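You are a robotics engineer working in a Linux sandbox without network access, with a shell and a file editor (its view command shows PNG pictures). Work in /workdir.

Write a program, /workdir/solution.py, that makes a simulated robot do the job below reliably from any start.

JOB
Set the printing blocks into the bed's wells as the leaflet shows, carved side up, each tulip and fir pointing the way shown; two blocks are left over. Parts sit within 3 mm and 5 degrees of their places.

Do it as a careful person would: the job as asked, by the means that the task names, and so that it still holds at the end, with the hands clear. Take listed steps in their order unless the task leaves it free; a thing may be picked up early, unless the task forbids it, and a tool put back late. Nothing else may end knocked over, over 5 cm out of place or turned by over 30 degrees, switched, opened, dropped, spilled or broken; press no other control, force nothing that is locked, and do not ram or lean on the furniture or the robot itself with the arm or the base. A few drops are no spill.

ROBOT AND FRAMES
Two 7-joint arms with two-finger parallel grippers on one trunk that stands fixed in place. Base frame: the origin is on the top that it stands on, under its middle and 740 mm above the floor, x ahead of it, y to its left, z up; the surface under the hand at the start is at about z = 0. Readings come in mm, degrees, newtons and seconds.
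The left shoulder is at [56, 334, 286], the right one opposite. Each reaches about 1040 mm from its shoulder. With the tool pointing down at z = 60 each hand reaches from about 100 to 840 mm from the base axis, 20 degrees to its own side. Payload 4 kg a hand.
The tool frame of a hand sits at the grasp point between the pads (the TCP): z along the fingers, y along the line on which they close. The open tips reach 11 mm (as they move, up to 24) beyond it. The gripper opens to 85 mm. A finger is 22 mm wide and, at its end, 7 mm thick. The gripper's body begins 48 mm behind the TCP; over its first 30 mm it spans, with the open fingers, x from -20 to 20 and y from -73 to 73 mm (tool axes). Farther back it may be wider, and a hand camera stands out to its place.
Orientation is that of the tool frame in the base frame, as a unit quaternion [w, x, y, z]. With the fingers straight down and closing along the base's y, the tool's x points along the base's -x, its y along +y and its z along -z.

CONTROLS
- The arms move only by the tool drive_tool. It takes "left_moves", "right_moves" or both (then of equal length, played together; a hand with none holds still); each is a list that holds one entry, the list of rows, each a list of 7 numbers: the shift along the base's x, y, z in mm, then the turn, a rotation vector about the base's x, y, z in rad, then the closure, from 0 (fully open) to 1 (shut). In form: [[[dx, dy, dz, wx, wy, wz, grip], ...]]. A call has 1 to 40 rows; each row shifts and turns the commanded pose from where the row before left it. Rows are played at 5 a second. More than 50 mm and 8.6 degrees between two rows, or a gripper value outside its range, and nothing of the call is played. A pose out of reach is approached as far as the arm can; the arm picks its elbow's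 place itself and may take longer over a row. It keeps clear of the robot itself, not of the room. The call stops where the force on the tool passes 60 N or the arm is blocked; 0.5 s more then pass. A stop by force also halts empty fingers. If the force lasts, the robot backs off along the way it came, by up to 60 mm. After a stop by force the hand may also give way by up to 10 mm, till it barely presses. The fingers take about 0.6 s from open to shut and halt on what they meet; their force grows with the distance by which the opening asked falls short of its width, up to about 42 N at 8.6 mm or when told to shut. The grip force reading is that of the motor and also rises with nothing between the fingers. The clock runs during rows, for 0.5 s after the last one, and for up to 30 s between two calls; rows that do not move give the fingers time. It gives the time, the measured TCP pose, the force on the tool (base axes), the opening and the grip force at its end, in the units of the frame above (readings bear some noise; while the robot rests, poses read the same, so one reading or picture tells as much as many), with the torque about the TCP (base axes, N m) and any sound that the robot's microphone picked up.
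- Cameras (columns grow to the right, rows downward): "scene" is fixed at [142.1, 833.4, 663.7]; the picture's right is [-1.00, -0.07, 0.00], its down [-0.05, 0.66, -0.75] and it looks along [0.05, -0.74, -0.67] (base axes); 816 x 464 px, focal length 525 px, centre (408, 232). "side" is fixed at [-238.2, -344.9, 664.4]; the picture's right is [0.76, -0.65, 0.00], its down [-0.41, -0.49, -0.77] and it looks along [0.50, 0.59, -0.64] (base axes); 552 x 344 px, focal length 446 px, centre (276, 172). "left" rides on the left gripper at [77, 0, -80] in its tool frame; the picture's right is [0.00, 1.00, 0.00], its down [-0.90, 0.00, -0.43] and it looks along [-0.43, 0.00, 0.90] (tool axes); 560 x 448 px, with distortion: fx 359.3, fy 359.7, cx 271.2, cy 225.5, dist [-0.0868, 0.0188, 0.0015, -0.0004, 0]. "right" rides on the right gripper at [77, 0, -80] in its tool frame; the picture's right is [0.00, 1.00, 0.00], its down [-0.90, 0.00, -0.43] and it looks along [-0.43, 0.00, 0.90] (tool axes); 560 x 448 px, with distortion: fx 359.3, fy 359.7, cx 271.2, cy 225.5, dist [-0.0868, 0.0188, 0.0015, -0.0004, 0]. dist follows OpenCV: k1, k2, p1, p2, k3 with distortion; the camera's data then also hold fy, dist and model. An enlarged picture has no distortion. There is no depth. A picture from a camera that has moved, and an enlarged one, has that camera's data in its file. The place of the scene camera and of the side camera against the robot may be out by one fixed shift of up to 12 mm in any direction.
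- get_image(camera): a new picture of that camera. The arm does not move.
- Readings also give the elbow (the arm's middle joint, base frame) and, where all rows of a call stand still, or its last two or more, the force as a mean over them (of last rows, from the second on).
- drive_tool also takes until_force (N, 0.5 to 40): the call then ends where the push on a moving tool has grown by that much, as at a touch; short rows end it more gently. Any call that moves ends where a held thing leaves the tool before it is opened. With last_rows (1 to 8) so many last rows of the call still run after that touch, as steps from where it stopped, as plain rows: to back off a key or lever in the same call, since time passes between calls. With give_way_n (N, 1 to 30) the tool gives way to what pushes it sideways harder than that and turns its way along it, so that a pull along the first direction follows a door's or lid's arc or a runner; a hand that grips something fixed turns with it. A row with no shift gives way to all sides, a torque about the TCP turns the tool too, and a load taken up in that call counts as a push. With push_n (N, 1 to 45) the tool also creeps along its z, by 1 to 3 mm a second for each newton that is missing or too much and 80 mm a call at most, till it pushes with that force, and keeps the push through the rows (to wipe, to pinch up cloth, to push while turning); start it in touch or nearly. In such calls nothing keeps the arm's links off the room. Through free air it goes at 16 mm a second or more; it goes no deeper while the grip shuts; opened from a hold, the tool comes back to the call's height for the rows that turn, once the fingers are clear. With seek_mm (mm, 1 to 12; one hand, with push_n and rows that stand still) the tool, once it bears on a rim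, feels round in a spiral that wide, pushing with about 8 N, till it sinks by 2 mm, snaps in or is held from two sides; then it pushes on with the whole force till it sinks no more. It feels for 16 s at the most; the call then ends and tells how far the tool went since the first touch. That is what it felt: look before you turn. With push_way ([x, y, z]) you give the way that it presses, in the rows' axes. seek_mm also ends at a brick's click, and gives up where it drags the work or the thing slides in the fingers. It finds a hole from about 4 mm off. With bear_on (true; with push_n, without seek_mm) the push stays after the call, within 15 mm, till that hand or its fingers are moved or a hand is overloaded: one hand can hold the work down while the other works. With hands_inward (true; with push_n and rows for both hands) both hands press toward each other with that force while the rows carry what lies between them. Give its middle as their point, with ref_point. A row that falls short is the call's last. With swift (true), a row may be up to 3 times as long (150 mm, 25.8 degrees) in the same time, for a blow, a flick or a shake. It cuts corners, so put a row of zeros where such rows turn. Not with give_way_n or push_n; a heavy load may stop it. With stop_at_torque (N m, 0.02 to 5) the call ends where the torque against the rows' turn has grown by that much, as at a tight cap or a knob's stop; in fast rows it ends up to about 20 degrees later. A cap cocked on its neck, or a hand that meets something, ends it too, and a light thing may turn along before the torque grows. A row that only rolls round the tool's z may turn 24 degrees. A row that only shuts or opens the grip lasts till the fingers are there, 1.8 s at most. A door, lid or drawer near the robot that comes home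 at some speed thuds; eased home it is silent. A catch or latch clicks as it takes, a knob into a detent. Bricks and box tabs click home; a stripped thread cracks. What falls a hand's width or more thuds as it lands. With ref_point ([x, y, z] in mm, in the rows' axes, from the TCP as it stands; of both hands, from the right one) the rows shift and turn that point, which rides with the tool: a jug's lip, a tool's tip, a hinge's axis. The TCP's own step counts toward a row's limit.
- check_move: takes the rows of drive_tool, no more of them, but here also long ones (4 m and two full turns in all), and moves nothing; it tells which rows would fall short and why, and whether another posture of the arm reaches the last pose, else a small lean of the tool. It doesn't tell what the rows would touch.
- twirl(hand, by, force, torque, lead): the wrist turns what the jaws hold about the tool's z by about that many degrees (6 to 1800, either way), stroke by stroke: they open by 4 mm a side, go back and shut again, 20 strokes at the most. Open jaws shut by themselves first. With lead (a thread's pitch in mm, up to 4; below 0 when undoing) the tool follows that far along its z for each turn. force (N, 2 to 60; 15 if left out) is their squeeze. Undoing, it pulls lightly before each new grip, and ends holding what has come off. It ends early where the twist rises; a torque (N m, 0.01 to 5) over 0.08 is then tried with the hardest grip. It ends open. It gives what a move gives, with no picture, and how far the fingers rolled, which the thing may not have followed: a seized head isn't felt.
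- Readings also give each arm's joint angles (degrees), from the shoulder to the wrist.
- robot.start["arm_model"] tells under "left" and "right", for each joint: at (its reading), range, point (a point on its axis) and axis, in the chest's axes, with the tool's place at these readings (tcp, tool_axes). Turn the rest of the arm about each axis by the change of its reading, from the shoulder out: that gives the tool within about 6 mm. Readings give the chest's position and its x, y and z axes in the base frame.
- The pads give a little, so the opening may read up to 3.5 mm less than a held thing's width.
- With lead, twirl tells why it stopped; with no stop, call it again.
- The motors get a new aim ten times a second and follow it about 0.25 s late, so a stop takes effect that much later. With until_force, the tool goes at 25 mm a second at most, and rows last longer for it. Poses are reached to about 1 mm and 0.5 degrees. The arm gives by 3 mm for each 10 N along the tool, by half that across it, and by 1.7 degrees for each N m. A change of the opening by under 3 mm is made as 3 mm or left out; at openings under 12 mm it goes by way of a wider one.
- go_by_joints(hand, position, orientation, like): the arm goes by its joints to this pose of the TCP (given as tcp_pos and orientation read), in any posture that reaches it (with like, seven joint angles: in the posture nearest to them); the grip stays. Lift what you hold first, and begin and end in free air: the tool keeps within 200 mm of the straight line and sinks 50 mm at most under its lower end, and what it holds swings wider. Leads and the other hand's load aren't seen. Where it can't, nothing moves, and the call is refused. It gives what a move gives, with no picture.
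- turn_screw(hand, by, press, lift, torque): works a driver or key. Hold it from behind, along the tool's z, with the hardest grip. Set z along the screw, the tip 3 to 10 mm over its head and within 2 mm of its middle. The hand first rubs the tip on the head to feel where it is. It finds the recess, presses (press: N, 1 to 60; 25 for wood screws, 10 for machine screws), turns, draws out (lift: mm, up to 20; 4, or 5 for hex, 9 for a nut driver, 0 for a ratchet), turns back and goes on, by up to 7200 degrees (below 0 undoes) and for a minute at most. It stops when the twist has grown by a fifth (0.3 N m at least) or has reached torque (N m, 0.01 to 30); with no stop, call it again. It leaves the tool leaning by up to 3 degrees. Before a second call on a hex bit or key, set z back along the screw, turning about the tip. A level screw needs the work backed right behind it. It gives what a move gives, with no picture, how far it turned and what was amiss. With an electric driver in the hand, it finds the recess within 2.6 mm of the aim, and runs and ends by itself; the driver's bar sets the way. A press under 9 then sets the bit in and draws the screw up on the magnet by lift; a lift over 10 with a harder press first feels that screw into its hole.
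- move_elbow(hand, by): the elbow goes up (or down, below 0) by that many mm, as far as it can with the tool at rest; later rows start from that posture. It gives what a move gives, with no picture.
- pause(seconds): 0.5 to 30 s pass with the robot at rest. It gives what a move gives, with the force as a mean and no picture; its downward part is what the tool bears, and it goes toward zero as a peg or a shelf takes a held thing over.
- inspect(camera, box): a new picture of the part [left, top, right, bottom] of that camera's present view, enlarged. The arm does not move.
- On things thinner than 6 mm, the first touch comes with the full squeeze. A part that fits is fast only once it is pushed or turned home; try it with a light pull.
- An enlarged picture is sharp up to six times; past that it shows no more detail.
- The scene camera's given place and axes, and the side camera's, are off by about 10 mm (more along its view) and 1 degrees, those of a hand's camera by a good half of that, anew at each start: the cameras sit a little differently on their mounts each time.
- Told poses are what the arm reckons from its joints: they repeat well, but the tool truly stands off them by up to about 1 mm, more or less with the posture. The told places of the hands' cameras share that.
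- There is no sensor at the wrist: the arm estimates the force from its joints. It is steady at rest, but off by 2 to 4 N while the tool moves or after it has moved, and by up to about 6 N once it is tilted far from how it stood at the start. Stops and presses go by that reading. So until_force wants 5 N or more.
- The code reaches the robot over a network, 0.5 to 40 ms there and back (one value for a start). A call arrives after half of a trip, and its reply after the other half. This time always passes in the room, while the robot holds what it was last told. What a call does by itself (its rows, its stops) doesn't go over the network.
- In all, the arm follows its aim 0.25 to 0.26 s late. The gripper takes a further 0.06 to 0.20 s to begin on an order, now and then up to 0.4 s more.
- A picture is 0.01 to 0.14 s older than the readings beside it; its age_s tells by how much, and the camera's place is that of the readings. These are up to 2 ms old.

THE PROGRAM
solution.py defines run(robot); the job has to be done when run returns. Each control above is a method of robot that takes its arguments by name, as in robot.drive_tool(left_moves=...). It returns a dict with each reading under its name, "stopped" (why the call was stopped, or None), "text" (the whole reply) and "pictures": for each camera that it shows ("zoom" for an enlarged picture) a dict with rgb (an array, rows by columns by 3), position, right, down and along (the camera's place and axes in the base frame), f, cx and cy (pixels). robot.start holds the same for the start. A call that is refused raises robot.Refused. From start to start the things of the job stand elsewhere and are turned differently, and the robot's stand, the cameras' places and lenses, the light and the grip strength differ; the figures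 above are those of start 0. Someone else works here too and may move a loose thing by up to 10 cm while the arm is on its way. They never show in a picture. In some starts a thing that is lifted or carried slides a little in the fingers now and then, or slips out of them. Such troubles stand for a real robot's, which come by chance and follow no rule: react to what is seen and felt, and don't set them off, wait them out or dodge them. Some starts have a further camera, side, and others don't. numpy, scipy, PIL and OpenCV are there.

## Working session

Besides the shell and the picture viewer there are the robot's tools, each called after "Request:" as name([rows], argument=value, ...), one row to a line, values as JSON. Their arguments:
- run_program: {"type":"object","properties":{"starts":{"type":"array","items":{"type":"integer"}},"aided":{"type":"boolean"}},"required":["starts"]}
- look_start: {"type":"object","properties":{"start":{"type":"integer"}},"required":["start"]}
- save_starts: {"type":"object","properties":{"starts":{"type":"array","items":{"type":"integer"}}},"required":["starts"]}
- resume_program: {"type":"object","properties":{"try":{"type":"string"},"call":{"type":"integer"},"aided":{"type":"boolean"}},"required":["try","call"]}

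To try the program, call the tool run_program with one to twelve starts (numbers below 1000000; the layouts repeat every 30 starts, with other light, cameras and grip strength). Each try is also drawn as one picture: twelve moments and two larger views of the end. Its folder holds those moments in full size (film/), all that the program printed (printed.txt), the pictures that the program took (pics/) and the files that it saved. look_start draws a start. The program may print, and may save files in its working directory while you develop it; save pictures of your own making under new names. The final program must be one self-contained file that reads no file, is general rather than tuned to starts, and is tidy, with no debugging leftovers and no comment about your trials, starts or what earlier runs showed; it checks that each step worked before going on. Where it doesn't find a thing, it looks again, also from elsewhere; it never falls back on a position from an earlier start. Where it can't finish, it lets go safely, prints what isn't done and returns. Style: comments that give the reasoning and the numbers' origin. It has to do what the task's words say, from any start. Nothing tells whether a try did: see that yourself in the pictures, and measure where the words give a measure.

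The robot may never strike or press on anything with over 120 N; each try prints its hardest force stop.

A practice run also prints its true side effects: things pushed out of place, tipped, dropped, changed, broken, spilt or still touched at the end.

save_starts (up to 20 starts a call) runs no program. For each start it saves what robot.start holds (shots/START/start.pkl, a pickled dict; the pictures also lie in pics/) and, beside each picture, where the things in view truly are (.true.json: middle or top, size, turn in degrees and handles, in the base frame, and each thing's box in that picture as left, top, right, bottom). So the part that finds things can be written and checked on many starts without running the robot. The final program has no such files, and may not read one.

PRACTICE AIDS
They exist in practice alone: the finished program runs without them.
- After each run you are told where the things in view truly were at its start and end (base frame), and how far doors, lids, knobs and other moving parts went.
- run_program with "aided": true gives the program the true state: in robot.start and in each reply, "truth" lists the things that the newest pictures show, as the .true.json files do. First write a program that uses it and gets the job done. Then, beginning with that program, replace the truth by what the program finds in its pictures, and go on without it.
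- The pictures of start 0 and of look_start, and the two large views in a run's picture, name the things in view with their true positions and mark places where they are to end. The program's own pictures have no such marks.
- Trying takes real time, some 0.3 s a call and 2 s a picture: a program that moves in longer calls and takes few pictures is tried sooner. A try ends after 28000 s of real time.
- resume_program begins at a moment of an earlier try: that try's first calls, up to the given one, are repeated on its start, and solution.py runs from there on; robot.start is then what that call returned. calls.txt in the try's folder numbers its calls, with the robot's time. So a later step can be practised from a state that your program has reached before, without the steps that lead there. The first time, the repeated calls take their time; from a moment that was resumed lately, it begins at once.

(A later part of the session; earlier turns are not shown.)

```bash
cd /workdir && ls && wc -l src/*.py && cat build.sh && for s in 25 29; do echo == $s; grep -E "LOCATE|with_motif|agreement|strongest|plan_for|PRINT|TROUBLE|INJECTED" runs/014_start$s/dev.txt | cut -c1-200 | head -90; done
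```

```text
__pycache__
bed0.npy
beds.pkl
build.sh
cases.pkl
col.py
core.py
f1.txt
f2.txt
f3.txt
fa.sh
fake.py
lay.py
lint.py
m.npy
m1.py
m2.py
m3.py
m4.py
m5.py
mount0.npy
pics
pole.py
rect.py
rl.py
runs
sheet.py
shots
show.py
solution.py
src
src_011
src_012b
src_013
start0
t1.py
t10.py
t11.py
t12.py
t13.py
t14.py
t15.py
t16.py
t17.py
t2.py
t3.py
t4.py
t5.py
t6.py
t7.py
t8.py
t9.py
v
xl.py
   173 src/a_base.py
   537 src/b_vision.py
   478 src/c_arm.py
   110 src/d_plan.py
   106 src/dev.py
   586 src/e_job.py
  1990 total
#!/bin/bash
# ./build.sh -> tidy program; ./build.sh dev -> with the development harness
cd /workdir
cat src/a_base.py src/b_vision.py src/c_arm.py src/d_plan.py src/e_job.py > solution.py
[ "$1" = dev ] && cat src/dev.py >> solution.py
python -m py_compile solution.py && wc -l solution.py
== 25
  60.5 plan_for well 0 tulip cost 19 right from (426.8 272.9 0.0 y-72.0 t0.0) to (375.5 133.6 12.0 y0.1 t0.0) st [ 59. 706.  33.  49.  -0.  -0.] open 56
  77.7 PRINT Looking for the tulip block, as it slipped out of the fingers.
  78.9 LOCATE tulip [404.2 206.2   0. ]
  80.5 strongest_vote 1 views [204.2   6.2  26. ] 0.00
  83.2 strongest_vote 2 views [204.2   6.2  26. ] 0.00
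  83.2 LOCATED ['t(423.7 234.5 -0.0 y-28.3 t0.0)'] TRUTH []
  83.2 plan_for well 0 tulip cost 8 right from (423.7 234.5 -0.0 y-28.3 t0.0) to (375.5 133.6 12.0 y0.1 t0.0) st [ 57. 672.  33.  95.   0.  -0.] open 56
 100.4 plan_for well 1 rosette cost 11 right from (125.8 166.7 -0.0 y-78.4 t0.0) to (319.5 133.5 12.0 y-89.9 t0.0) st [ 82. 501.  33. 109.  -0.   0.] open 56
 118.1 plan_for well 2 tulip cost 34 right from (200.8 -169.9 -0.0 y120.5 t0.0) to (263.5 133.4 12.0 y-179.9 t0.0) st [ 44. 279.  35. -14.  12.   0.] open 56
 141.5 plan_for well 3 fir cost 12 right from (149.3 -68.4 0.1 y70.0 t0.0) to (347.5 77.6 12.0 y90.1 t0.0) st [ 71. 276.  33.  -1.   0.  -0.] open 56
 150.7 INJECTED DROP
 154.4 PRINT Looking for the fir block, as it slipped out of the fingers.
 155.5 LOCATE fir [239.2  17.2   0. ]
 157.0 strongest_vote 1 views [  39.2 -182.8   26. ] 0.00
 161.3 strongest_vote 2 views [ 39.2 137.2  26. ] 0.00
 161.3 LOCATED ['f(164.7 18.9 -0.0 y70.2 t0.0)'] TRUTH []
 161.3 plan_for well 3 fir cost 9 right from (164.7 18.9 -0.0 y70.2 t0.0) to (347.5 77.6 12.0 y90.1 t0.0) st [ 73. 364.  33. -93.  -0.   0.] open 56
 170.7 INJECTED DROP
 175.1 PRINT Looking for the fir block, as it slipped out of the fingers.
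 176.2 LOCATE fir [347.7  77.5   0. ]
 177.8 strongest_vote 1 views [287.7  72.5  26. ] 0.99
 179.7 strongest_vote 2 views [287.7  72.5  26. ] 1.99
 185.5 strongest_vote 3 views [287.7  72.5  26. ] 2.99
 202.8 strongest_vote 4 views [287.7  72.5  26. ] 3.99
 202.8 agreement 0.98
 202.8 with_motif fir centre [289.9  72.7  33.8] tilt 18
 202.8 LOCATED ['f(292.6 69.7 21.5 y79.4 t17.9)'] TRUTH []
 202.8 plan_for well 3 fir cost 50 left from (292.6 69.7 21.5 y79.4 t17.9) to (150.0 90.0 0.0 y90.0 t0.0) st [-36. 337.  54.  25.   5. -11.] open 56
 212.7 agreement 0.99
 218.1 INJECTED DROP
 221.8 PRINT Looking for the fir block, as it slipped out of the fingers.
 222.9 LOCATE fir [189.4  87.2   0. ]
 224.4 strongest_vote 1 views [ -10.6 -112.8   26. ] 0.00
 227.7 strongest_vote 2 views [ -10.6 -112.8   26. ] 0.00
 227.7 LOCATED ['f(271.2 70.7 20.0 y85.7 t0.0)', 'f(153.9 234.3 -0.0 y171.8 t0.0)'] TRUTH []
 227.7 plan_for well 3 fir cost 7 left from (271.2 70.7 20.0 y85.7 t0.0) to (347.5 76.8 12.0 y89.8 t0.0) st [-51. 334.  53.  47.  -0.  -0.] open 56
 244.1 plan_for well 4 fir cost 14 left from (443.4 -157.6 -0.0 y-152.7 t0.0) to (291.5 77.0 12.0 y-90.2 t0.0) st [-52. 620.  33.  79.   0.  -0.] open 56
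 262.2 plan_for well 5 rosette cost 11 left from (377.5 -125.3 -0.0 y173.1 t0.0) to (235.5 77.1 12.0 y179.8 t0.0) st [-55. 555.  33. 138.  -0.   0.] open 56
 272.0 INJECTED DROP
 276.0 PRINT Looking for the rosette block, as it slipped out of the fingers.
 277.2 LOCATE rosette [258.4  43.6   0. ]
 278.6 strongest_vote 1 views [308.4 -11.4  26. ] 0.00
 282.9 strongest_vote 2 views [ 58.4 163.6  26. ] 0.00
 282.9 LOCATED ['r(305.6 -23.2 20.0 y85.7 t0.0)'] TRUTH []
 282.9 plan_for well 5 rosette cost 6 left from (305.6 -23.2 20.0 y85.7 t0.0) to (235.5 77.1 12.0 y89.8 t0.0) st [-55. 430.  53.  51.  -0.   0.] open 56
 298.7 plan_for well 6 rosette cost 11 left from (313.7 -165.7 0.0 y91.0 t0.0) to (375.3 20.7 12.0 y89.8 t0.0) st [-63. 557.  33.  64.  -0.   0.] open 56
 315.4 plan_for well 7 tulip cost 27 left from (299.2 413.6 0.0 y45.5 t0.0) to (319.3 20.9 12.0 y-90.2 t0.0) st [ 19. 253.  33. -64.   0.  -0.] open 56
 335.7 plan_for well 8: none
 341.5 plan_for well 8 tulip cost 24 left from (318.3 -387.9 0.0 y23.4 t0.0) to (263.3 21.0 12.0 y89.8 t0.0) st [-71. 679.  35.   4. -15.   0.] open 56
 350.9 INJECTED DROP
 355.9 PRINT Looking for the tulip block, as it slipped out of the fingers.
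 357.1 LOCATE tulip [269.5 -19.3   0. ]
 358.7 strongest_vote 1 views [  69.5 -159.3   26. ] 0.00
 362.9 strongest_vote 2 views [  69.5 -159.3   26. ] 0.00
 362.9 LOCATED ['t(270.0 -103.2 0.0 y88.7 t0.0)'] TRUTH []
 362.9 plan_for well 8 tulip cost 7 left from (270.0 -103.2 0.0 y88.7 t0.0) to (263.3 21.0 12.0 y89.8 t0.0) st [-64. 481.  33. -27.  -0.  -0.] open 56
 378.9 plan_for well 9 fir cost 35 left from (115.8 -197.0 0.0 y14.1 t0.0) to (347.2 -35.2 12.0 y179.8 t0.0) st [-85. 447.  35.  10. -15.  -0.] open 56
 392.1 PRINT Looking for the fir block, as it slipped out of the fingers.
 393.2 LOCATE fir [327.1 -85.3   0. ]
 397.1 strongest_vote 1 views [ 527.1 -190.3   26. ] 0.91
 399.5 strongest_vote 2 views [ 522.1 -185.3   33. ] 1.84
 405.6 strongest_vote 3 views [ 527.1 -185.3   40. ] 2.50
 410.1 strongest_vote 4 views [ 527.1 -185.3   40. ] 3.12
 416.9 strongest_vote 5 views [ 522.1 -185.3   33. ] 3.41
 416.9 agreement 0.79
 424.0 strongest_vote 6 views [ 522.1 -185.3   33. ] 2.52
 424.0 agreement 0.43
 441.3 strongest_vote 7 views [ 517.1 -185.3   19. ] 2.78
 441.3 agreement 0.42
 452.1 strongest_vote 8 views [ 517.1 -185.3   26. ] 3.40
 452.1 agreement 0.48
 462.6 strongest_vote 9 views [ 517.1 -185.3   26. ] 3.70
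 462.6 agreement 0.48
 462.6 LOCATED ['f(310.4 -101.7 -0.0 y112.1 t0.0)'] TRUTH []
 462.6 plan_for well 9 fir cost 21 right from (154.5 235.0 0.0 y171.9 t0.0) to (347.7 -34.4 12.0 y-179.9 t0.0) st [ 80. 573.  33. -89.   0.  -0.] open 56
 477.7 INJECTED DROP
 482.0 PRINT Looking for the fir block, as it slipped out of the fingers.
 483.1 LOCATE fir [320.2  45.    0. ]
 484.6 strongest_vote 1 views [240.2 165.   26. ] 0.54
 487.0 strongest_vote 2 views [260.2 150.   54. ] 0.46
 490.8 strongest_vote 3 views [260.2 150.   54. ] 0.45
 494.7 strongest_vote 4 views [260.2 155.   54. ] 1.29
 494.7 agreement 0.93
 494.7 with_motif fir centre [267.1 139.9  51.7] tilt 2
 494.7 LOCATED ['f(310.7 -100.8 0.0 y112.2 t0.0)', 'f(267.3 140.2 38.7 y172.6 t1.8)'] TRUTH []
 494.7 plan_for well 9 fir cost 37 right from (267.3 140.2 38.7 y172.6 t1.8) to (210.0 240.0 0.0 y180.0 t0.0) st [ 66. 504.  67. 106.   1.  -2.] open 56
 500.8 agreement 0.98
 516.6 plan_for well 9 fir cost 8 right from (210.0 240.3 0.1 y179.8 t0.0) to (347.7 -34.4 12.0 y-179.9 t0.0) st [ 75. 590.  33. 105.   0.   0.] open 56
 533.4 plan_for well 10 rosette cost 22 right from (497.7 280.1 0.0 y97.8 t0.0) to (291.7 -34.5 12.0 y90.1 t0.0) st [ 58. 706.  35. 129.  12.  -0.] open 56
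 543.4 INJECTED DROP
== 29
  17.4 travel TROUBLE the left arm found no way
  33.4 plan_for well 0 tulip cost 16 right from (338.8 -205.3 0.0 y89.9 t0.0) to (374.4 133.7 12.0 y0.3 t0.0) st [ 24. 306.  33. 156.   0.  -0.] open 56
  57.6 plan_for well 1 rosette cost 11 right from (112.6 96.8 0.0 y85.5 t0.0) to (318.4 133.4 12.0 y90.3 t0.0) st [ 83. 430.  33.   3.   0.   0.] open 56
  67.2 INJECTED DROP
  71.3 PRINT Looking for the rosette block, as it slipped out of the fingers.
  72.4 LOCATE rosette [305.  133.9   0. ]
  73.8 strongest_vote 1 views [260.  128.9  26. ] 1.00
  75.7 strongest_vote 2 views [260.  128.9  26. ] 2.00
  85.8 strongest_vote 3 views [265.  133.9  40. ] 2.93
  89.6 strongest_vote 4 views [260.  128.9  47. ] 3.79
  89.6 agreement 0.76
 109.7 strongest_vote 5 views [260.  128.9  47. ] 4.78
 109.7 agreement 0.79
 117.1 strongest_vote 6 views [260.  128.9  47. ] 5.74
 117.1 agreement 0.81
 117.1 with_motif rosette centre [264.8 133.1  37.7] tilt 68
 117.1 LOCATED ['r(262.4 121.3 32.9 y163.7 t68.4)'] TRUTH []
 117.1 plan_for well 1 rosette cost 63 right from (262.4 121.3 32.9 y163.7 t68.4) to (120.1 90.0 0.2 y-90.0 t0.5) st [ 73. 630.  54.  -5.  22. -13.] open 56
 128.3 agreement 1.00
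 147.0 plan_for well 1 rosette cost 7 right from (120.2 90.0 0.0 y-89.5 t0.0) to (318.4 133.4 12.0 y-89.7 t0.0) st [ 82. 424.  33.  99.  -0.  -0.] open 56
 169.3 plan_for well 2 tulip cost 16 right from (371.4 254.3 -0.0 y-85.8 t0.0) to (262.4 133.2 12.0 y-179.7 t0.0) st [ 62. 662.  33. 122.   0.   0.] open 56
 187.2 plan_for well 3 fir cost 9 right from (219.4 264.5 -0.0 y90.1 t0.0) to (346.7 77.5 12.0 y90.3 t0.0) st [ 75. 616.  33.  15.   0.  -0.] open 56
 203.8 plan_for well 4 fir cost 19 right from (174.9 -114.8 -0.0 y-38.2 t0.0) to (290.7 77.3 12.0 y-89.7 t0.0) st [ 60. 311.  35.  -8.  12.  -0.] open 56
 220.7 plan_for well 5 rosette cost 10 right from (326.3 -124.3 0.0 y179.4 t0.0) to (234.7 77.0 12.0 y-179.7 t0.0) st [ 38. 337.  33. -38.   0.  -0.] open 56
 230.0 INJECTED DROP
 233.7 PRINT Looking for the rosette block, as it slipped out of the fingers.
 234.8 LOCATE rosette [295.9 -17.5   0. ]
 236.2 strongest_vote 1 views [  95.9 -217.5   26. ] 0.00
 240.5 strongest_vote 2 views [95.9 67.5 26. ] 0.00
 240.5 LOCATED ['r(396.7 -140.9 0.0 y78.1 t0.0)', 'r(327.0 -110.8 -0.0 y89.0 t0.0)'] TRUTH []
 240.5 plan_for well 5 rosette cost 10 right from (327.0 -110.8 -0.0 y89.0 t0.0) to (234.7 77.0 12.0 y90.3 t0.0) st [ 39. 346.  33.  50.  -0.   0.] open 56
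 257.0 plan_for well 6 rosette cost 10 right from (397.3 -141.0 -0.0 y78.2 t0.0) to (374.9 21.7 12.0 y90.3 t0.0) st [ 29. 387.  33.  49.  -0.   0.] open 56
 273.5 plan_for well 7 tulip cost 23 right from (320.4 373.3 -0.0 y-141.3 t0.0) to (318.9 21.4 12.0 y-89.7 t0.0) st [ 64. 710.  35.  65. -15.   0.] open 56
 291.0 plan_for well 8 tulip cost 46 left from (77.1 -152.6 -0.0 y-13.8 t0.0) to (262.8 22.2 12.0 y90.0 t0.0) st [-88. 483.  33. -16.  -0.  -0.] open 56
 325.4 plan_for well 9 fir cost 21 left from (409.8 -238.9 0.0 y75.1 t0.0) to (346.8 -33.8 12.0 y180.0 t0.0) st [-58. 668.  33.  43.   0.  -0.] open 56
 344.8 plan_for well 10 rosette cost 17 left from (497.0 268.9 -0.0 y67.2 t0.0) to (290.8 -33.8 12.0 y90.0 t0.0) st [ -8. 441.  33.  75.   0.  -0.] open 56
 362.7 plan_for well 11 fir cost 15 left from (220.2 -185.3 0.0 y-55.1 t0.0) to (234.8 -33.8 12.0 y-0.0 t0.0) st [-73. 540.  33. 108.   0.  -0.] open 56
 372.1 INJECTED DROP
 376.7 PRINT Looking for the fir block, as it slipped out of the fingers.
 377.8 LOCATE fir [234.8 -33.3   0. ]
 379.2 strongest_vote 1 views [ 229.8 -123.3   26. ] 0.59
 381.0 strongest_vote 2 views [ 229.8 -123.3   26. ] 1.48
 386.1 strongest_vote 3 views [ 229.8 -123.3   26. ] 2.46
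 390.3 strongest_vote 4 views [ 229.8 -123.3   26. ] 3.44
 390.3 agreement 0.44
 395.8 strongest_vote 5 views [ 229.8 -123.3   26. ] 2.47
 395.8 agreement 0.07
 401.8 strongest_vote 6 views [ 229.8 -123.3   26. ] 3.46
 401.8 agreement 0.13
 408.2 strongest_vote 7 views [ 229.8 -123.3   26. ] 4.40
 408.2 agreement 0.19
 422.9 strongest_vote 8 views [ 229.8 -123.3   26. ] 5.37
 422.9 agreement 0.28
 433.5 strongest_vote 9 views [ 229.8 -123.3   26. ] 6.34
 433.5 agreement 0.36
 433.5 LOCATED [] TRUTH []
 433.5 plan_for well 11: none
 443.1 plan_for well 11: none
 455.2 plan_for well 11: none
 468.8 plan_for well 11: none
 479.0 plan_for well 11: none
 482.9 plan_for well 11: none
 489.0 plan_for well 11: none
 495.1 plan_for well 11: none
 497.9 plan_for well 11: none
 499.9 travel TROUBLE the left arm found no way
 525.3 plan_for well 11: none
 530.0 travel TROUBLE the left arm found no way
 541.5 plan_for well 11: none
 546.0 plan_for well 11: none
 554.9 plan_for well 11: none
 564.1 plan_for well 11: none
 564.1 travel TROUBLE the right arm found no way
 567.8 travel TROUBLE the right arm found no way
 567.8 travel TROUBLE the right arm found no way
 567.8 travel TROUBLE the right arm found no way
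 582.6 plan_for well 11: none
 588.5 plan_for well 11: none
 595.0 plan_for well 11: none
 606.7 plan_for well 11: none
 609.4 plan_for well 11: none
 609.4 PRINT The fir for well 12 has to wait: no fir block was found.
 615.2 LOCATE fir [234.8 -33.3   0. ]
 617.3 strongest_vote 1 views [ 229.8 -128.3   26. ] 0.71
 619.1 strongest_vote 2 views [ 229.8 -123.3   26. ] 1.59
 624.8 strongest_vote 3 views [ 229.8 -123.3   26. ] 2.58
 628.0 strongest_vote 4 views [ 229.8 -123.3   26. ] 3.53
 628.0 agreement 0.46
 636.8 strongest_vote 5 views [ 229.8 -123.3   26. ] 4.48
 636.8 agreement 0.44
```

```bash
cd /workdir && cat src/e_job.py
```

```text
# ---- The job ----

# The table within the arms' reach, in cells.
CELL = 15.0
CELLS = lattice(np.arange(-300, 900, CELL), np.arange(-900, 901, CELL))
# Calibration views: the point of the bed looked at, and the spin and lean wished for. Spins part
# the camera's shift from the bed's; different points and leans part its turn from the bed's.
CALIBRATION = [((30, 65), -75, -5), ((-30, 65), 0, -25), ((-30, -65), 0, 0), ((30, -65), 75, -20)]
# Rows that take a block once round a circle of 1.5 mm and twist it to and fro by 1.5 degrees.
ROCKING = np.diff([np.zeros(6), *([1.5 * np.cos(a), 1.5 * np.sin(a), 0, 0, 0, np.radians(1.5) * np.sin(2.5 * a)]
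                                  for a in np.linspace(0, 2 * np.pi, 11)), np.zeros(6)], axis=0)


class Job:
    def __init__(self, robot):
        self.robot = robot
        self.room = Room()
        readings = dict(robot.start)
        self.arms = [Arm(robot, name, readings, self.room) for name in ("left", "right")]
        self.arms[0].other, self.arms[1].other = self.arms[::-1]
        self.active = self.arms[0]
        self.trunk = MAST + self.arms[0].column + self.arms[1].column
        self.pattern = []   # each well's (kind, yaw)
        self.filled = set()
        self.blocks = []    # loose blocks that have been measured
        self.hints = []     # (kind, point) of motifs that haven't
        self.looks = []     # (point, eye) of the looks taken in search of blocks
        self.failed = []    # (arm, tool pose) of grasps that came to nothing
        self.mishaps = []   # (kind, point) where a block went astray
        self.bare = np.zeros(CELLS.shape[:2], bool)
        self.seen = np.zeros(CELLS.shape[:2], bool)

    # -- Looking round --

    def fixed_views(self):
        return [View(self.robot.get_image(camera=name)["pictures"][name])
                for name in ("scene", "side") if name in self.robot.start["pictures"]]

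    def view_from(self, choices):
        """Take a picture from the cheapest of (cost, arm, pose) that can be reached."""
        for _, arm, pose in sorted(choices, key=lambda choice: choice[0])[:9:2]:
            with suppress(Trouble):
                arm.closure = 0.0
                arm.travel(pose)
                self.active = arm
                return arm.look()
        raise Trouble("no place to look from can be reached")

    def look_at(self, point, distance, lean=-25.0, heading=None):
        """A hand picture of a point, from another side than earlier looks at that place."""
        earlier = [eye for place, eye in self.looks if norm(place - point) < 50]
        choices = []
        for arm in self.arms:
            poses = arm.viewpoints(point, distance)
            if len(poses):
                cost = (self.detour(arm, poses) + 0.4 * abs(arm.states_of(poses)[:, 4] - lean)
                        + sum(0.5 * np.maximum(200 - norm((poses @ arm.eye)[:, :3, 3] - eye), 0) for eye in earlier))
                if heading is not None:
                    cost += abs(wrap(yaw_of(poses) - heading))
                choices += [(value, arm, pose) for value, pose in zip(cost, poses)]
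        try:
            return self.view_from(choices)
        finally:
            self.looks.append((point, (self.active.pose @ self.active.eye)[:3, 3]))

    def detour(self, arm, poses):
        """The rows to each pose, with some for the other arm to make way."""
        return arm.effort(arm.pose[None], poses) + 10 * (arm is not self.active)

    def survey(self):
        """Find the bed and the leaflet, calibrate both hand cameras and read the pattern."""
        views = [View(picture) for picture in self.robot.start["pictures"].values()]
        for attempt in range(3):
            # The bed stands ahead of the robot; behind it is only floor of much the same brown.
            self.room.bed = with_brass_ahead(views, find_bed(views, (500, 0), 500, 6, np.arange(-90, 90, 4)))
            self.room.leaflet = find_leaflet(views, self.room.bed)
            try:
                arms = sorted(self.arms, key=lambda arm: apart(arm.pose, self.room.bed))
                close_ups = [(arm, view) for arm in arms for view in self.calibrate(arm)]
                break
            except Trouble:
                if attempt == 2:
                    raise
                views = self.fixed_views() + [arm.look() for arm in self.arms]
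        self.read_leaflet([view for _, view in close_ups])
        for arm, view in close_ups:
            self.notice(arm, view)

    def calibrate(self, arm):
        """Fit the camera's mount, and the bed as this arm reckons it, to four views of the wells."""
        views = []
        way = 1 if arm.states_of(arm.pose[None])[0, 3] < 0 else -1
        for aim, spin, lean in CALIBRATION[::way]:
            poses = arm.viewpoints(carry(self.room.bed, (*aim, BED_TOP)), 270)
            if len(poses):
                cost = abs(arm.states_of(poses)[:, 3:5] - [spin, lean]) @ [1, 2]
                views.append(self.view_from([(value, arm, pose) for value, pose in zip(cost, poses)]))
        if len(views) < 3:
            raise Trouble(f"the {arm.name} hand can't get to see the bed")
        guesses = (with_brass_ahead(views, find_wells(view, self.room.bed)) for view in views)
        for guess in guesses:
            for view in views:
                view.pose = view.told
            arm.bed, arm.mount, count = fit_bed(views, guess, (6, 6, 2, 5, 5, 5, 1, 1, 1), (12, 8, 5, 3, 2))
            # A view shows up to 336 rim points; a fit that is off by a rim's width gets under 130.
            if count > 170 * len(views):
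                self.room.bed = arm.bed
                return views
        arm.mount = np.eye(4)
        raise Trouble("the bed was not found")

    def read_leaflet(self, views):
        for lean, distance in ((5, 260), (-5, 330), (12, 220), (0, 400)):
            self.room.leaflet = find_leaflet(views, self.room.bed)
            panel = carry(sheet_of(self.room.leaflet), (*PANEL, 0))
            with suppress(Trouble, self.robot.Refused):
                views = views + [self.look_at(panel, distance, lean, yaw_of(self.room.leaflet) + 180)]
                self.room.leaflet = find_leaflet(views, self.room.bed)
                self.pattern = read_panel(self.active.zoom(views[-1], panel_grid(self.room.leaflet).reshape(-1, 3)),
                                          self.room.leaflet)
                if self.pattern:
                    self.room.margin = 15.0
                    self.notice(self.active, views[-1])
                    return
        raise Trouble("the leaflet could not be read")

    # -- Keeping track of the blocks --

    def seat(self, well, bed=None):
        """The pose that a well's block is to have."""
        bed = self.room.bed if bed is None else bed
        return bed @ level(*WELLS[well], WELL_FLOOR, self.pattern[well][1])

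    def seated(self):
        return [self.seat(well) for well in self.filled]

    def motifs_in(self, view):
        """(kind, pixel, point) of what may be a loose block's motif: not print, floor or seated."""
        for kind, pixel, area in motif_blobs(view):
            point = view.on_plane(pixel, MOTIF_TOP)
            if point is None:
                continue
            reach = point - view.eye
            if self.room.from_leaflet(point - np.linspace(0, 1, 60)[:, None] * reach).min() < 3:
                continue
            size = area * norm(reach) ** 3 / -reach[2] / view.focal.prod()  # motifs have 250 to 700 mm2
            raised_point = view.on_plane(pixel, WELL_FLOOR + MOTIF_TOP)
            if (100 < size < 1600 and view.sample(view.masks["wood"], PATCH + point).mean() > 0.08
                    and not any(self.pattern[well][0] == kind and norm(self.seat(well)[:2, 3] - raised_point[:2]) < 22
                                for well in self.filled)):
                yield kind, pixel, point

    def identify(self, view, kind, pixel):
        """The share and pose of the best fit of a level block: on the table, in a well or on the bed."""
        if kind == "lozenge":
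            # It is too pale for fitting its edges; but it stays on the table, and is only to be kept clear of.
            pose, score = match_block(view, kind, frame(position=view.on_plane(pixel, MOTIF_MIDDLE)))
            return score if score > 0.77 and not over_bed(self.room.bed, pose[:3, 3]) else 0.0, pose
        fits = [(0.0, None)]
        for base in (0.0, WELL_FLOOR, BED_TOP):
            middle = view.on_plane(pixel, base + MOTIF_MIDDLE)
            if over_bed(self.room.bed, middle, 10) == (base > 0):
                guess, score = match_block(view, kind, frame(position=middle))
                if score > 0.7:
                    fits.append(fit_block(view, kind, guess, (3, 3, 0.3, 0.2, 0.2, 5)))
        return max(fits, key=lambda fit: fit[0])

    def notice(self, arm, view, astray=None):
        """Bring blocks, hints and the map of bare table up to date; returns the blocks measured.

        A block of the kind that is `astray` may be tilted, so it has to fit better to count as level.
        """
        def shown_as(name, points):
            plain = (view.pixels(points)[..., 1] < CLEAR_OF_FINGERS * view.size[1]) & (norm(points - view.eye) < 600)
            return plain & (view.sample(view.masks[name], points) > 0.9) & arm.in_sight(view.eye, points)

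        self.bare |= shown_as("table", CELLS)
        self.seen |= self.bare | shown_as("brown", CELLS)
        core = lattice((-8, 0, 8), (-8, 0, 8)) + BODY_MIDDLE
        self.blocks = [block for block in self.blocks if not shown_as("table", carry(block.pose, core)).all()]
        measured = []
        for kind, pixel, point in self.motifs_in(view):
            share, pose = self.identify(view, kind, pixel) if norm(point - view.eye) < 560 else (0.0, None)
            fallen = any(norm(middle_of(block.pose) - point) < 40 and not is_level(block.pose) for block in self.blocks)
            # A level block gets over 0.8, one that is a little tilted less, print and half a motif under 0.5.
            if share < (0.85 if kind == astray or fallen else 0.65):
                self.hints.append((kind, point))
                continue
            block = Block(kind, pose, norm(view.eye - pose[:3, 3]))
            same = [old for old in self.blocks if norm(middle_of(old.pose) - middle_of(pose)) < 22]
            if not any(old.kind == kind and old.seen_from < 0.7 * block.seen_from and apart(old.pose, pose) < 5
                       for old in same):
                self.blocks = [old for old in self.blocks if old not in same] + [block]
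                measured.append(block)
        self.sift_hints()
        return measured

    def sift_hints(self):
        """Drop the hints that a measured block explains, or that three looks have not cleared up."""
        def is_open(kind, point):
            explained = any(block.kind == kind and norm(block.pose[:2, 3] - point[:2]) < 40 for block in self.blocks)
            return not explained and sum(norm(place - point) < 50 for place, _ in self.looks) < 3

        self.hints = [hint for hint in self.hints if hint[0] in dict(self.pattern) and is_open(*hint)]

    def open_cells(self, margin):
        """The cells that are this far from the bed, the leaflet, the robot and every known block."""
        free = ~over_bed(self.room.bed, CELLS, margin) & (self.room.from_leaflet(CELLS) > margin)
        free &= from_rods(CELLS + [0, 0, 40], self.trunk) > margin
        for block in self.blocks:
            free &= norm(CELLS[..., :2] - block.pose[:2, 3]) > margin + 30
        return free & (carry(inverse(self.room.bed), CELLS)[..., 0] < WALL - 110)

    def search(self, kind):
        """One look for a block: where a motif was glimpsed, else where no camera has seen the table."""
        if not any(hint[0] == kind for hint in self.hints):
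            self.hints += [(found, point) for view in self.fixed_views() for found, _, point in self.motifs_in(view)
                           if not over_bed(self.room.bed, point, 20) and min(
                               norm(point - arm.shoulder) for arm in self.arms) < 900]
            self.sift_hints()
        points = [point for found, point in self.hints if found == kind]
        if points:
            point = min(points, key=lambda p: norm(p - self.active.pose[:3, 3]))
            self.hints = [hint for hint in self.hints if norm(hint[1] - point) > 50]
        else:
            unknown = self.open_cells(10) & ~self.seen
            for place, _ in self.looks:
                unknown &= norm(CELLS - place) > 70
            unknown = cv2.erode(unknown.astype(np.float32), np.ones((2, 2), np.uint8))  # room for a block
            # The blocks are strewn round the bed, most of them within 300 mm.
            promise = unknown * cv2.GaussianBlur(unknown, (0, 0), 4) * np.exp(-norm(CELLS - self.room.bed[:3, 3]) / 120)
            if promise.max() < 1e-3:
                raise Trouble(f"no {kind} block was found")
            point = CELLS[np.unravel_index(promise.argmax(), promise.shape)]
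        again = any(norm(place - point) < 50 for place, _ in self.looks)
        with suppress(Trouble):
            view = self.look_at(point, 210 if again else 340)
            self.notice(self.active, view)

    def obstacles(self, block=None):
        return self.seated() + [other.pose for other in self.blocks if other is not block]

    def votes(self, views):
        """Maps of the wood that no known block, nor the leaflet, nor the bed's brass explains."""
        table = lattice(np.linspace(TABLE_BACK + 15, WALL, 30), np.linspace(15 - TABLE_SIDE, TABLE_SIDE - 15, 50))
        sheet = lattice(np.linspace(-8, SHEET_LENGTH, 20), np.linspace(-SHEET_HALF - 8, SHEET_HALF + 8, 20))
        brass = np.array(list(product((-BED_BACK - 2, BED_FRONT + 1), np.linspace(-BED_SIDE, BED_SIDE, 11), (0, 22))))
        solids = [carry(sheet_of(self.room.leaflet), sheet), carry(self.room.bed, brass),
                  *(carry(pose, BLOCK_CORNERS) for pose in self.obstacles())]
        solids += [np.linspace(start, end, 12)[:, None] + 0.8 * radius * corners((-1, -1, 0), (1, 1, 0))
                   for start, end, radius in self.trunk]
        return [votes_for(view, carry(self.room.bed, table), solids) for view in views]

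    def fallen_at(self, point, views, sought):
        """The block whose body fills the unexplained wood at a point, or None if the views don't settle it."""
        views = [view for view in views
                 if view.shows(point, 20) and view.pixels(point)[1] < CLEAR_OF_FINGERS * view.size[1]]
        if len(views) < 4:
            return None
        votes = self.votes(views)
        body = fit_body(views, votes, point, self.room.bed, self.obstacles())
        # A true fit gets about 0.95. Sheen lowers that, but more views leave less room for a false one.
        if agreement(views, votes, body) < 1.0 - 0.04 * len(views):
            return None
        return Block(*with_motif(views, votes, body, sought), 400.0)
< truncated lines 266-303 >
....sum(axis=1) + off_centre + 8 * ~wide + 80 * hidden)
            for failed in (pose for other, pose in self.failed if other is arm):
                # A marker far out on the hand tells apart places, sides and leans alike.
                cost += 100 * (norm(carry(tools, [(100, 0, -200)])[:, 0] - carry(failed, (100, 0, -200))) < 25)
            for index in np.flatnonzero(narrow & np.isfinite(cost)):
                yield cost[index], arm, choice[index], WIDE if wide[index] else NARROW

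    def direct_plans(self, block, well):
        """The ways to take a block to a well in one grasp."""
        turns = (0, 90, 180, 270) if block.kind in FOURFOLD else (0,)
        for cost, arm, hold, opening in self.grasps(block, WELL_HOLDS):
            targets = np.array([self.seat(well, arm.bed) @ level(0, 0, 0, yaw) for yaw in turns])
            total = cost + arm.effort((block.pose @ hold)[None], targets @ hold) + strain(arm, targets @ hold, targets)
            if np.isfinite(total.min()):
                yield Plan(total.min(), arm, block, hold, opening, targets[total.argmin()], well)

    def free_spots(self, start, end):
        """Middles of bare patches of table, those nearest to the way between two poses first."""
        patches = cv2.erode(self.bare.astype(np.uint8), np.ones((5, 5), np.uint8)) > 0
        spots = CELLS[::2, ::2][(patches & self.open_cells(50))[::2, ::2]]
        return spots[np.argsort(norm(spots - start[:3, 3]) + 1.3 * norm(spots - end[:3, 3]))]

    def varied_grasps(self, block):
        """The best few grasps for setting a block down elsewhere, no two of them much alike."""
        grasps = [(cost + release(hold)[1], arm, hold, opening)
                  for cost, arm, hold, opening in self.grasps(block, ALL_HOLDS)]
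        chosen = []
        for cost, arm, hold, opening in sorted(grasps, key=lambda grasp: grasp[0]):
            if len(chosen) == 10 or cost == np.inf:
                break
            if all(other[1] is not arm or angle_between(other[2], hold) > 10 for other in chosen):
                chosen.append((cost, arm, hold, opening))
        return chosen

    def relay_plans(self, block, well=None):
        """The ways to move a block to a free spot, from which one grasp takes it to the well if given."""
        firsts = self.varied_grasps(block)
        ends = [release(hold)[0] for _, _, hold, _ in firsts]
        seconds = []
        for arm in self.arms if well is not None else ():
            seat = self.seat(well, arm.bed)
            seconds += [(arm, hold, seat @ hold) for hold in WELL_HOLDS[strain(arm, seat @ WELL_HOLDS, seat) == 0]]
        for spot in self.free_spots(block.pose, self.room.bed)[:250] if firsts else ():
            places = np.array([level(*spot, yaw) for yaw in range(0, 360, 30)])
            totals = np.array([cost + arm.effort((block.pose @ hold)[None], places @ end @ hold)
                               + strain(arm, places @ end @ hold, places)
                               for (cost, arm, hold, _), end in zip(firsts, ends)])
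            if well is not None and np.isfinite(totals).any():
                totals += np.min([np.full(len(places), np.inf)] + [
                    arm.effort(places @ hold, tool[None]) + strain(arm, places @ hold, places)
                    + 0.3 * abs(arm.states_of(tool[None])[0, 4]) for arm, hold, tool in seconds], axis=0)
            first, index = np.unravel_index(totals.argmin(), totals.shape)
            if np.isfinite(totals[first, index]):
                _, arm, hold, opening = firsts[first]
                yield Plan(30 + totals[first, index], arm, block, hold, opening, places[index] @ ends[first], None)

    def best_plan(self, blocks, well):
        """The cheapest move of one of these blocks: to the well or toward it, else just out of the way."""
        fitting = [block for block in blocks if block.kind == self.pattern[well][0] and is_level(block.pose)
                   and all(apart(other, self.seat(well)) > 48 for other in self.obstacles(block))]
        plans = [plan for block in fitting for plan in self.direct_plans(block, well)]
        if min((plan.cost for plan in plans), default=np.inf) > 70:
            for block in blocks:
                plans += islice(self.relay_plans(block, well if block in fitting else None), 12)
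        return min(plans, key=lambda plan: plan.cost, default=None)

    def plan_for(self, well):
        """The next move toward filling a well, or None if no known block will do. Fallen blocks come first."""
        strays = [block for block in self.blocks if block.kind in dict(self.pattern)
                  and (over_bed(self.room.bed, middle_of(block.pose)) or not is_level(block.pose))]
        plan = self.best_plan(strays, well)
        if plan:
            return plan
        if any(apart(other, self.seat(well)) <= 48 for other in self.obstacles()):
            raise Trouble("a block that can't be grasped lies over the well")
        return self.best_plan([block for block in self.blocks if block.kind == self.pattern[well][0]], well)

    # -- Handling --

    def confirm(self, arm, old):
        """The block as a last picture from over it shows it, since someone may have moved it."""
        view = arm.look()
        self.blocks.remove(old)
        if is_level(old.pose):
            for block in self.notice(arm, view):
                if block.kind == old.kind and apart(block.pose, old.pose) < 15:
                    if block.kind in FOURFOLD:
                        block.pose = turned_like(block.pose, old.pose)
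                    return block
        elif agreement([view], self.votes([view]), old.pose) > 0.6:
            self.blocks.append(old)
            return old
        raise Astray("it was not seen in its place")

    def take(self, plan):
        """Pick the block up; returns the hold."""
        arm = plan.arm
        self.active, arm.closure = arm, 1 - plan.opening / 85
        tool = plan.block.pose @ plan.hold
        arm.travel(backed(tool, HOVER), then=[tool, lifted(tool, plan.block.pose)])
        block = self.confirm(arm, plan.block)
        tool = block.pose @ plan.hold
        if (angle_between(block.pose, plan.block.pose) > 12
                or not fingers_fit(tool[None], plan.opening, self.room.bed, self.obstacles(block))[0]):
            raise Trouble("the block lies otherwise than planned for")
        self.blocks.remove(block)
        if not (arm.follow([backed(tool, 35), tool], until_force=12) and arm.grip()):
            self.let_go(arm, plan.opening)
            raise Astray("the fingers missed it")
        hold = pinched(inverse(block.pose) @ arm.pose)
        arm.follow([lifted(arm.pose, block.pose)])
        return hold

    def let_go(self, arm, opening=NARROW):
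        arm.open_to(opening)
        arm.follow([backed(arm.pose, HOVER)])

    def put_down(self, arm, kind, target, hold):
        """Lower the block to the table by touch, let go, and see where it lies."""
        goal = target @ hold
        arm.follow([raised(goal, 35)])
        arm.follow([raised(goal, -8)], until_force=8)
        self.let_go(arm, WIDE)
        if not any(block.kind == kind and apart(block.pose, target) < 50 for block in self.notice(arm, arm.look())):
            raise Astray("it is not seen carved side up")

    def measure_held(self, arm, view, kind, hold):
        """The hold as the picture shows it. Between the pads a block can only slide and pivot."""
        tool = arm.tool_in(view)
        across = abs(np.round(hold[:3, 1]))  # which of the block's axes the pads press along
        guess = tool @ inverse(hold)
        as_gripped = [*(1 - 0.5 * across)[:2], 3, *(0.2 + 0.2 * across)]
        share, pose = fit_block(view, kind, guess, as_gripped, (6, 4, 2.5, 1.5))
        if share < 0.8:
            as_slid = [*(6 - 5.5 * across), *(0.3 + 8 * across)]
            share, pose = fit_block(view, kind, guess, as_slid, (14, 9, 6, 4, 2.5, 1.5))
        if share < 0.6:
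            raise Trouble("the held block is not as expected")
        return inverse(pose) @ tool

    def set_in(self, arm, well, target, hold):
        """Measure block and well in one picture, push the block home, let go and check it."""
        kind = self.pattern[well][0]
        view = arm.look()
        hold = self.measure_held(arm, view, kind, hold)
        solids = [carry(pose, BLOCK_CORNERS) for pose in (*self.seated(), arm.pose @ inverse(hold))]
        solids += [carry(arm.pose, corners((-20, 18 * side, -50), (20, 60 * side, FINGER_TIP))) for side in (-1, 1)]
        bed, _, count = fit_bed([view], arm.bed, (0.7, 0.7, 0.1), (3.5, 2), solids)
        if count > 20:
            target = bed @ inverse(arm.bed) @ target
        goal = target @ hold
        rim = BED_TOP - WELL_FLOOR

        def is_home():
            # If the block has slid down in the fingers, the hand stops short and a picture has to tell.
            return (arm.pose @ inverse(hold))[2, 3] < WELL_FLOOR + 2.5 or self.sits_in(arm.look(), well, bed)

        def give_up(reason):
            arm.follow([raised(goal, CARRY - WELL_FLOOR)])
            raise Trouble(reason)

        if not arm.follow([raised(goal, 30), raised(goal, rim + 8)], until_force=20):
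            give_up("something stands over the well")
        # Aiming 3 mm too deep gives a push of 10 N on the well's floor.
        arm.follow([raised(goal, rim + 2), raised(goal, -3)], until_force=20)
        # The chamfers are too rough to guide a block by themselves: rock it in, else feel round.
        remedies = [dict(arm.moves(ROCKING), push_n=12), dict(arm.moves(np.zeros((3, 6))), push_n=10, seek_mm=4)]
        while not is_home():
            if not remedies:
                give_up("the block did not go into its well")
            arm.call("drive_tool", **remedies.pop(0), push_way=[0, 0, -1])
        self.let_go(arm)
        view = arm.look()
        if not self.sits_in(view, well, arm.bed):
            raise Astray("it is not seen sitting in its well")
        self.filled.add(well)
        self.notice(arm, view)

    def sits_in(self, view, well, bed):
        """Whether a picture shows the right block, the right way round, level and down in a well."""
        seat = self.seat(well, bed)
        share, pose = fit_block(view, self.pattern[well][0], seat, (0.7, 0.7, 3, 2, 2, 2))
        error = inverse(seat) @ pose
        return share > 0.6 and norm(error[:3, 3]) < 2.5 and tilt_of(error) < 4 and abs(yaw_of(error)) < 4

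    def carry_out(self, plan):
        """One move of a block. Whatever goes wrong, it ends with the hand empty."""
        arm, kind, hold = plan.arm, plan.block.kind, plan.hold
        try:
            try:
                hold = self.take(plan)
                arm.travel(lifted(plan.target @ hold, plan.target), then=[plan.target @ hold])
                if plan.well is None:
                    self.put_down(arm, kind, plan.target, hold)
                else:
                    self.set_in(arm, plan.well, plan.target, hold)
                return
            except Trouble as trouble:
                print(f"Trying another way, as {trouble}.")
                if arm.loaded:
                    self.set_aside(arm, kind, hold)
        except Astray as reason:
            print(f"Looking for the {kind} block, as {reason}.")
            self.mishaps.append((kind, arm.pose[:3, 3] * [1, 1, 0]))
            arm.follow([raised(arm.pose, 30)])
            self.locate(*self.mishaps[-1])
        self.failed.append((arm, plan.block.pose @ plan.hold))

    def set_aside(self, arm, kind, hold):
        """Put the held block on the nearest free spot that the arm gets to."""
        held = arm.pose @ inverse(hold)
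        places = [level(*spot, yaw) for spot in self.free_spots(held, held)[:60] for yaw in range(0, 360, 45)]
        targets = np.reshape(places, (-1, 4, 4)) @ release(hold)[0]
        costs = arm.effort(arm.pose[None], targets @ hold) + 10 * strain(arm, targets @ hold, targets)
        for target in targets[np.argsort(costs)][np.sort(costs) < np.inf][:24:4]:
            with suppress(Trouble):
                arm.travel(lifted(target @ hold, target), then=[target @ hold])
                return self.put_down(arm, kind, target, hold)
        raise Trouble("there is no place to put the block down")

    def fill(self, well):
        moves = searches = 0
        while well not in self.filled:
            if moves >= 20 or searches >= 25:
                raise Trouble("it has not worked in many attempts")
            plan = self.plan_for(well)
            if plan:
                moves += 1
                self.carry_out(plan)
            else:
                searches += 1
                self.search(self.pattern[well][0])

    def check_bed(self):
        """Look the bed over, and count as empty each well whose block fails in two looks."""
        doubtful = set(self.filled)
        for _ in range(2):
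            if doubtful:
                middle = np.mean([self.seat(well)[:3, 3] for well in doubtful], axis=0)
                view = self.look_at(middle, 300)
                doubtful = {well for well in doubtful if not self.sits_in(view, well, self.active.bed)}
        self.filled -= doubtful
        self.mishaps += [(self.pattern[well][0], self.seat(well)[:3, 3]) for well in doubtful]

    def work(self):
        self.survey()
        for _ in range(3):
            for well, (kind, _) in enumerate(self.pattern):
                try:
                    self.fill(well)
                except Trouble as trouble:
                    print(f"The {kind} for well {well + 1} has to wait: {trouble}.")
                    if any(arm.loaded for arm in self.arms):
                        raise
            self.check_bed()
            if len(self.filled) == len(WELLS):
                return
            for kind, place in self.mishaps[::-1]:
                if self.count(kind) < sum(wanted == kind for wanted, _ in self.pattern):
                    self.locate(kind, place)
            self.looks, self.failed = [], []

    def finish(self):
        """Let go of anything still held, by touch, and lift both hands well clear."""
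        for arm in self.arms:
            with suppress(Astray, self.robot.Refused):
                if arm.loaded:
                    arm.follow([raised(arm.pose, 25 - arm.pose[2, 3])], until_force=8)
                    self.let_go(arm)
            with suppress(Astray, self.robot.Refused):
                if arm.pose[2, 3] < 150:
                    arm.follow([raised(arm.pose, 170 - arm.pose[2, 3])])


def run(robot):
    job = Job(robot)
    try:
        job.work()
    except (Trouble, robot.Refused) as trouble:
        print(f"Stopped: {trouble}.")
    job.finish()
    empty = [well + 1 for well in range(len(WELLS)) if well not in job.filled]
    print(f"Not done: wells {empty} (counted down the columns from the left)." if empty
          else "All twelve blocks sit in their wells.")
```

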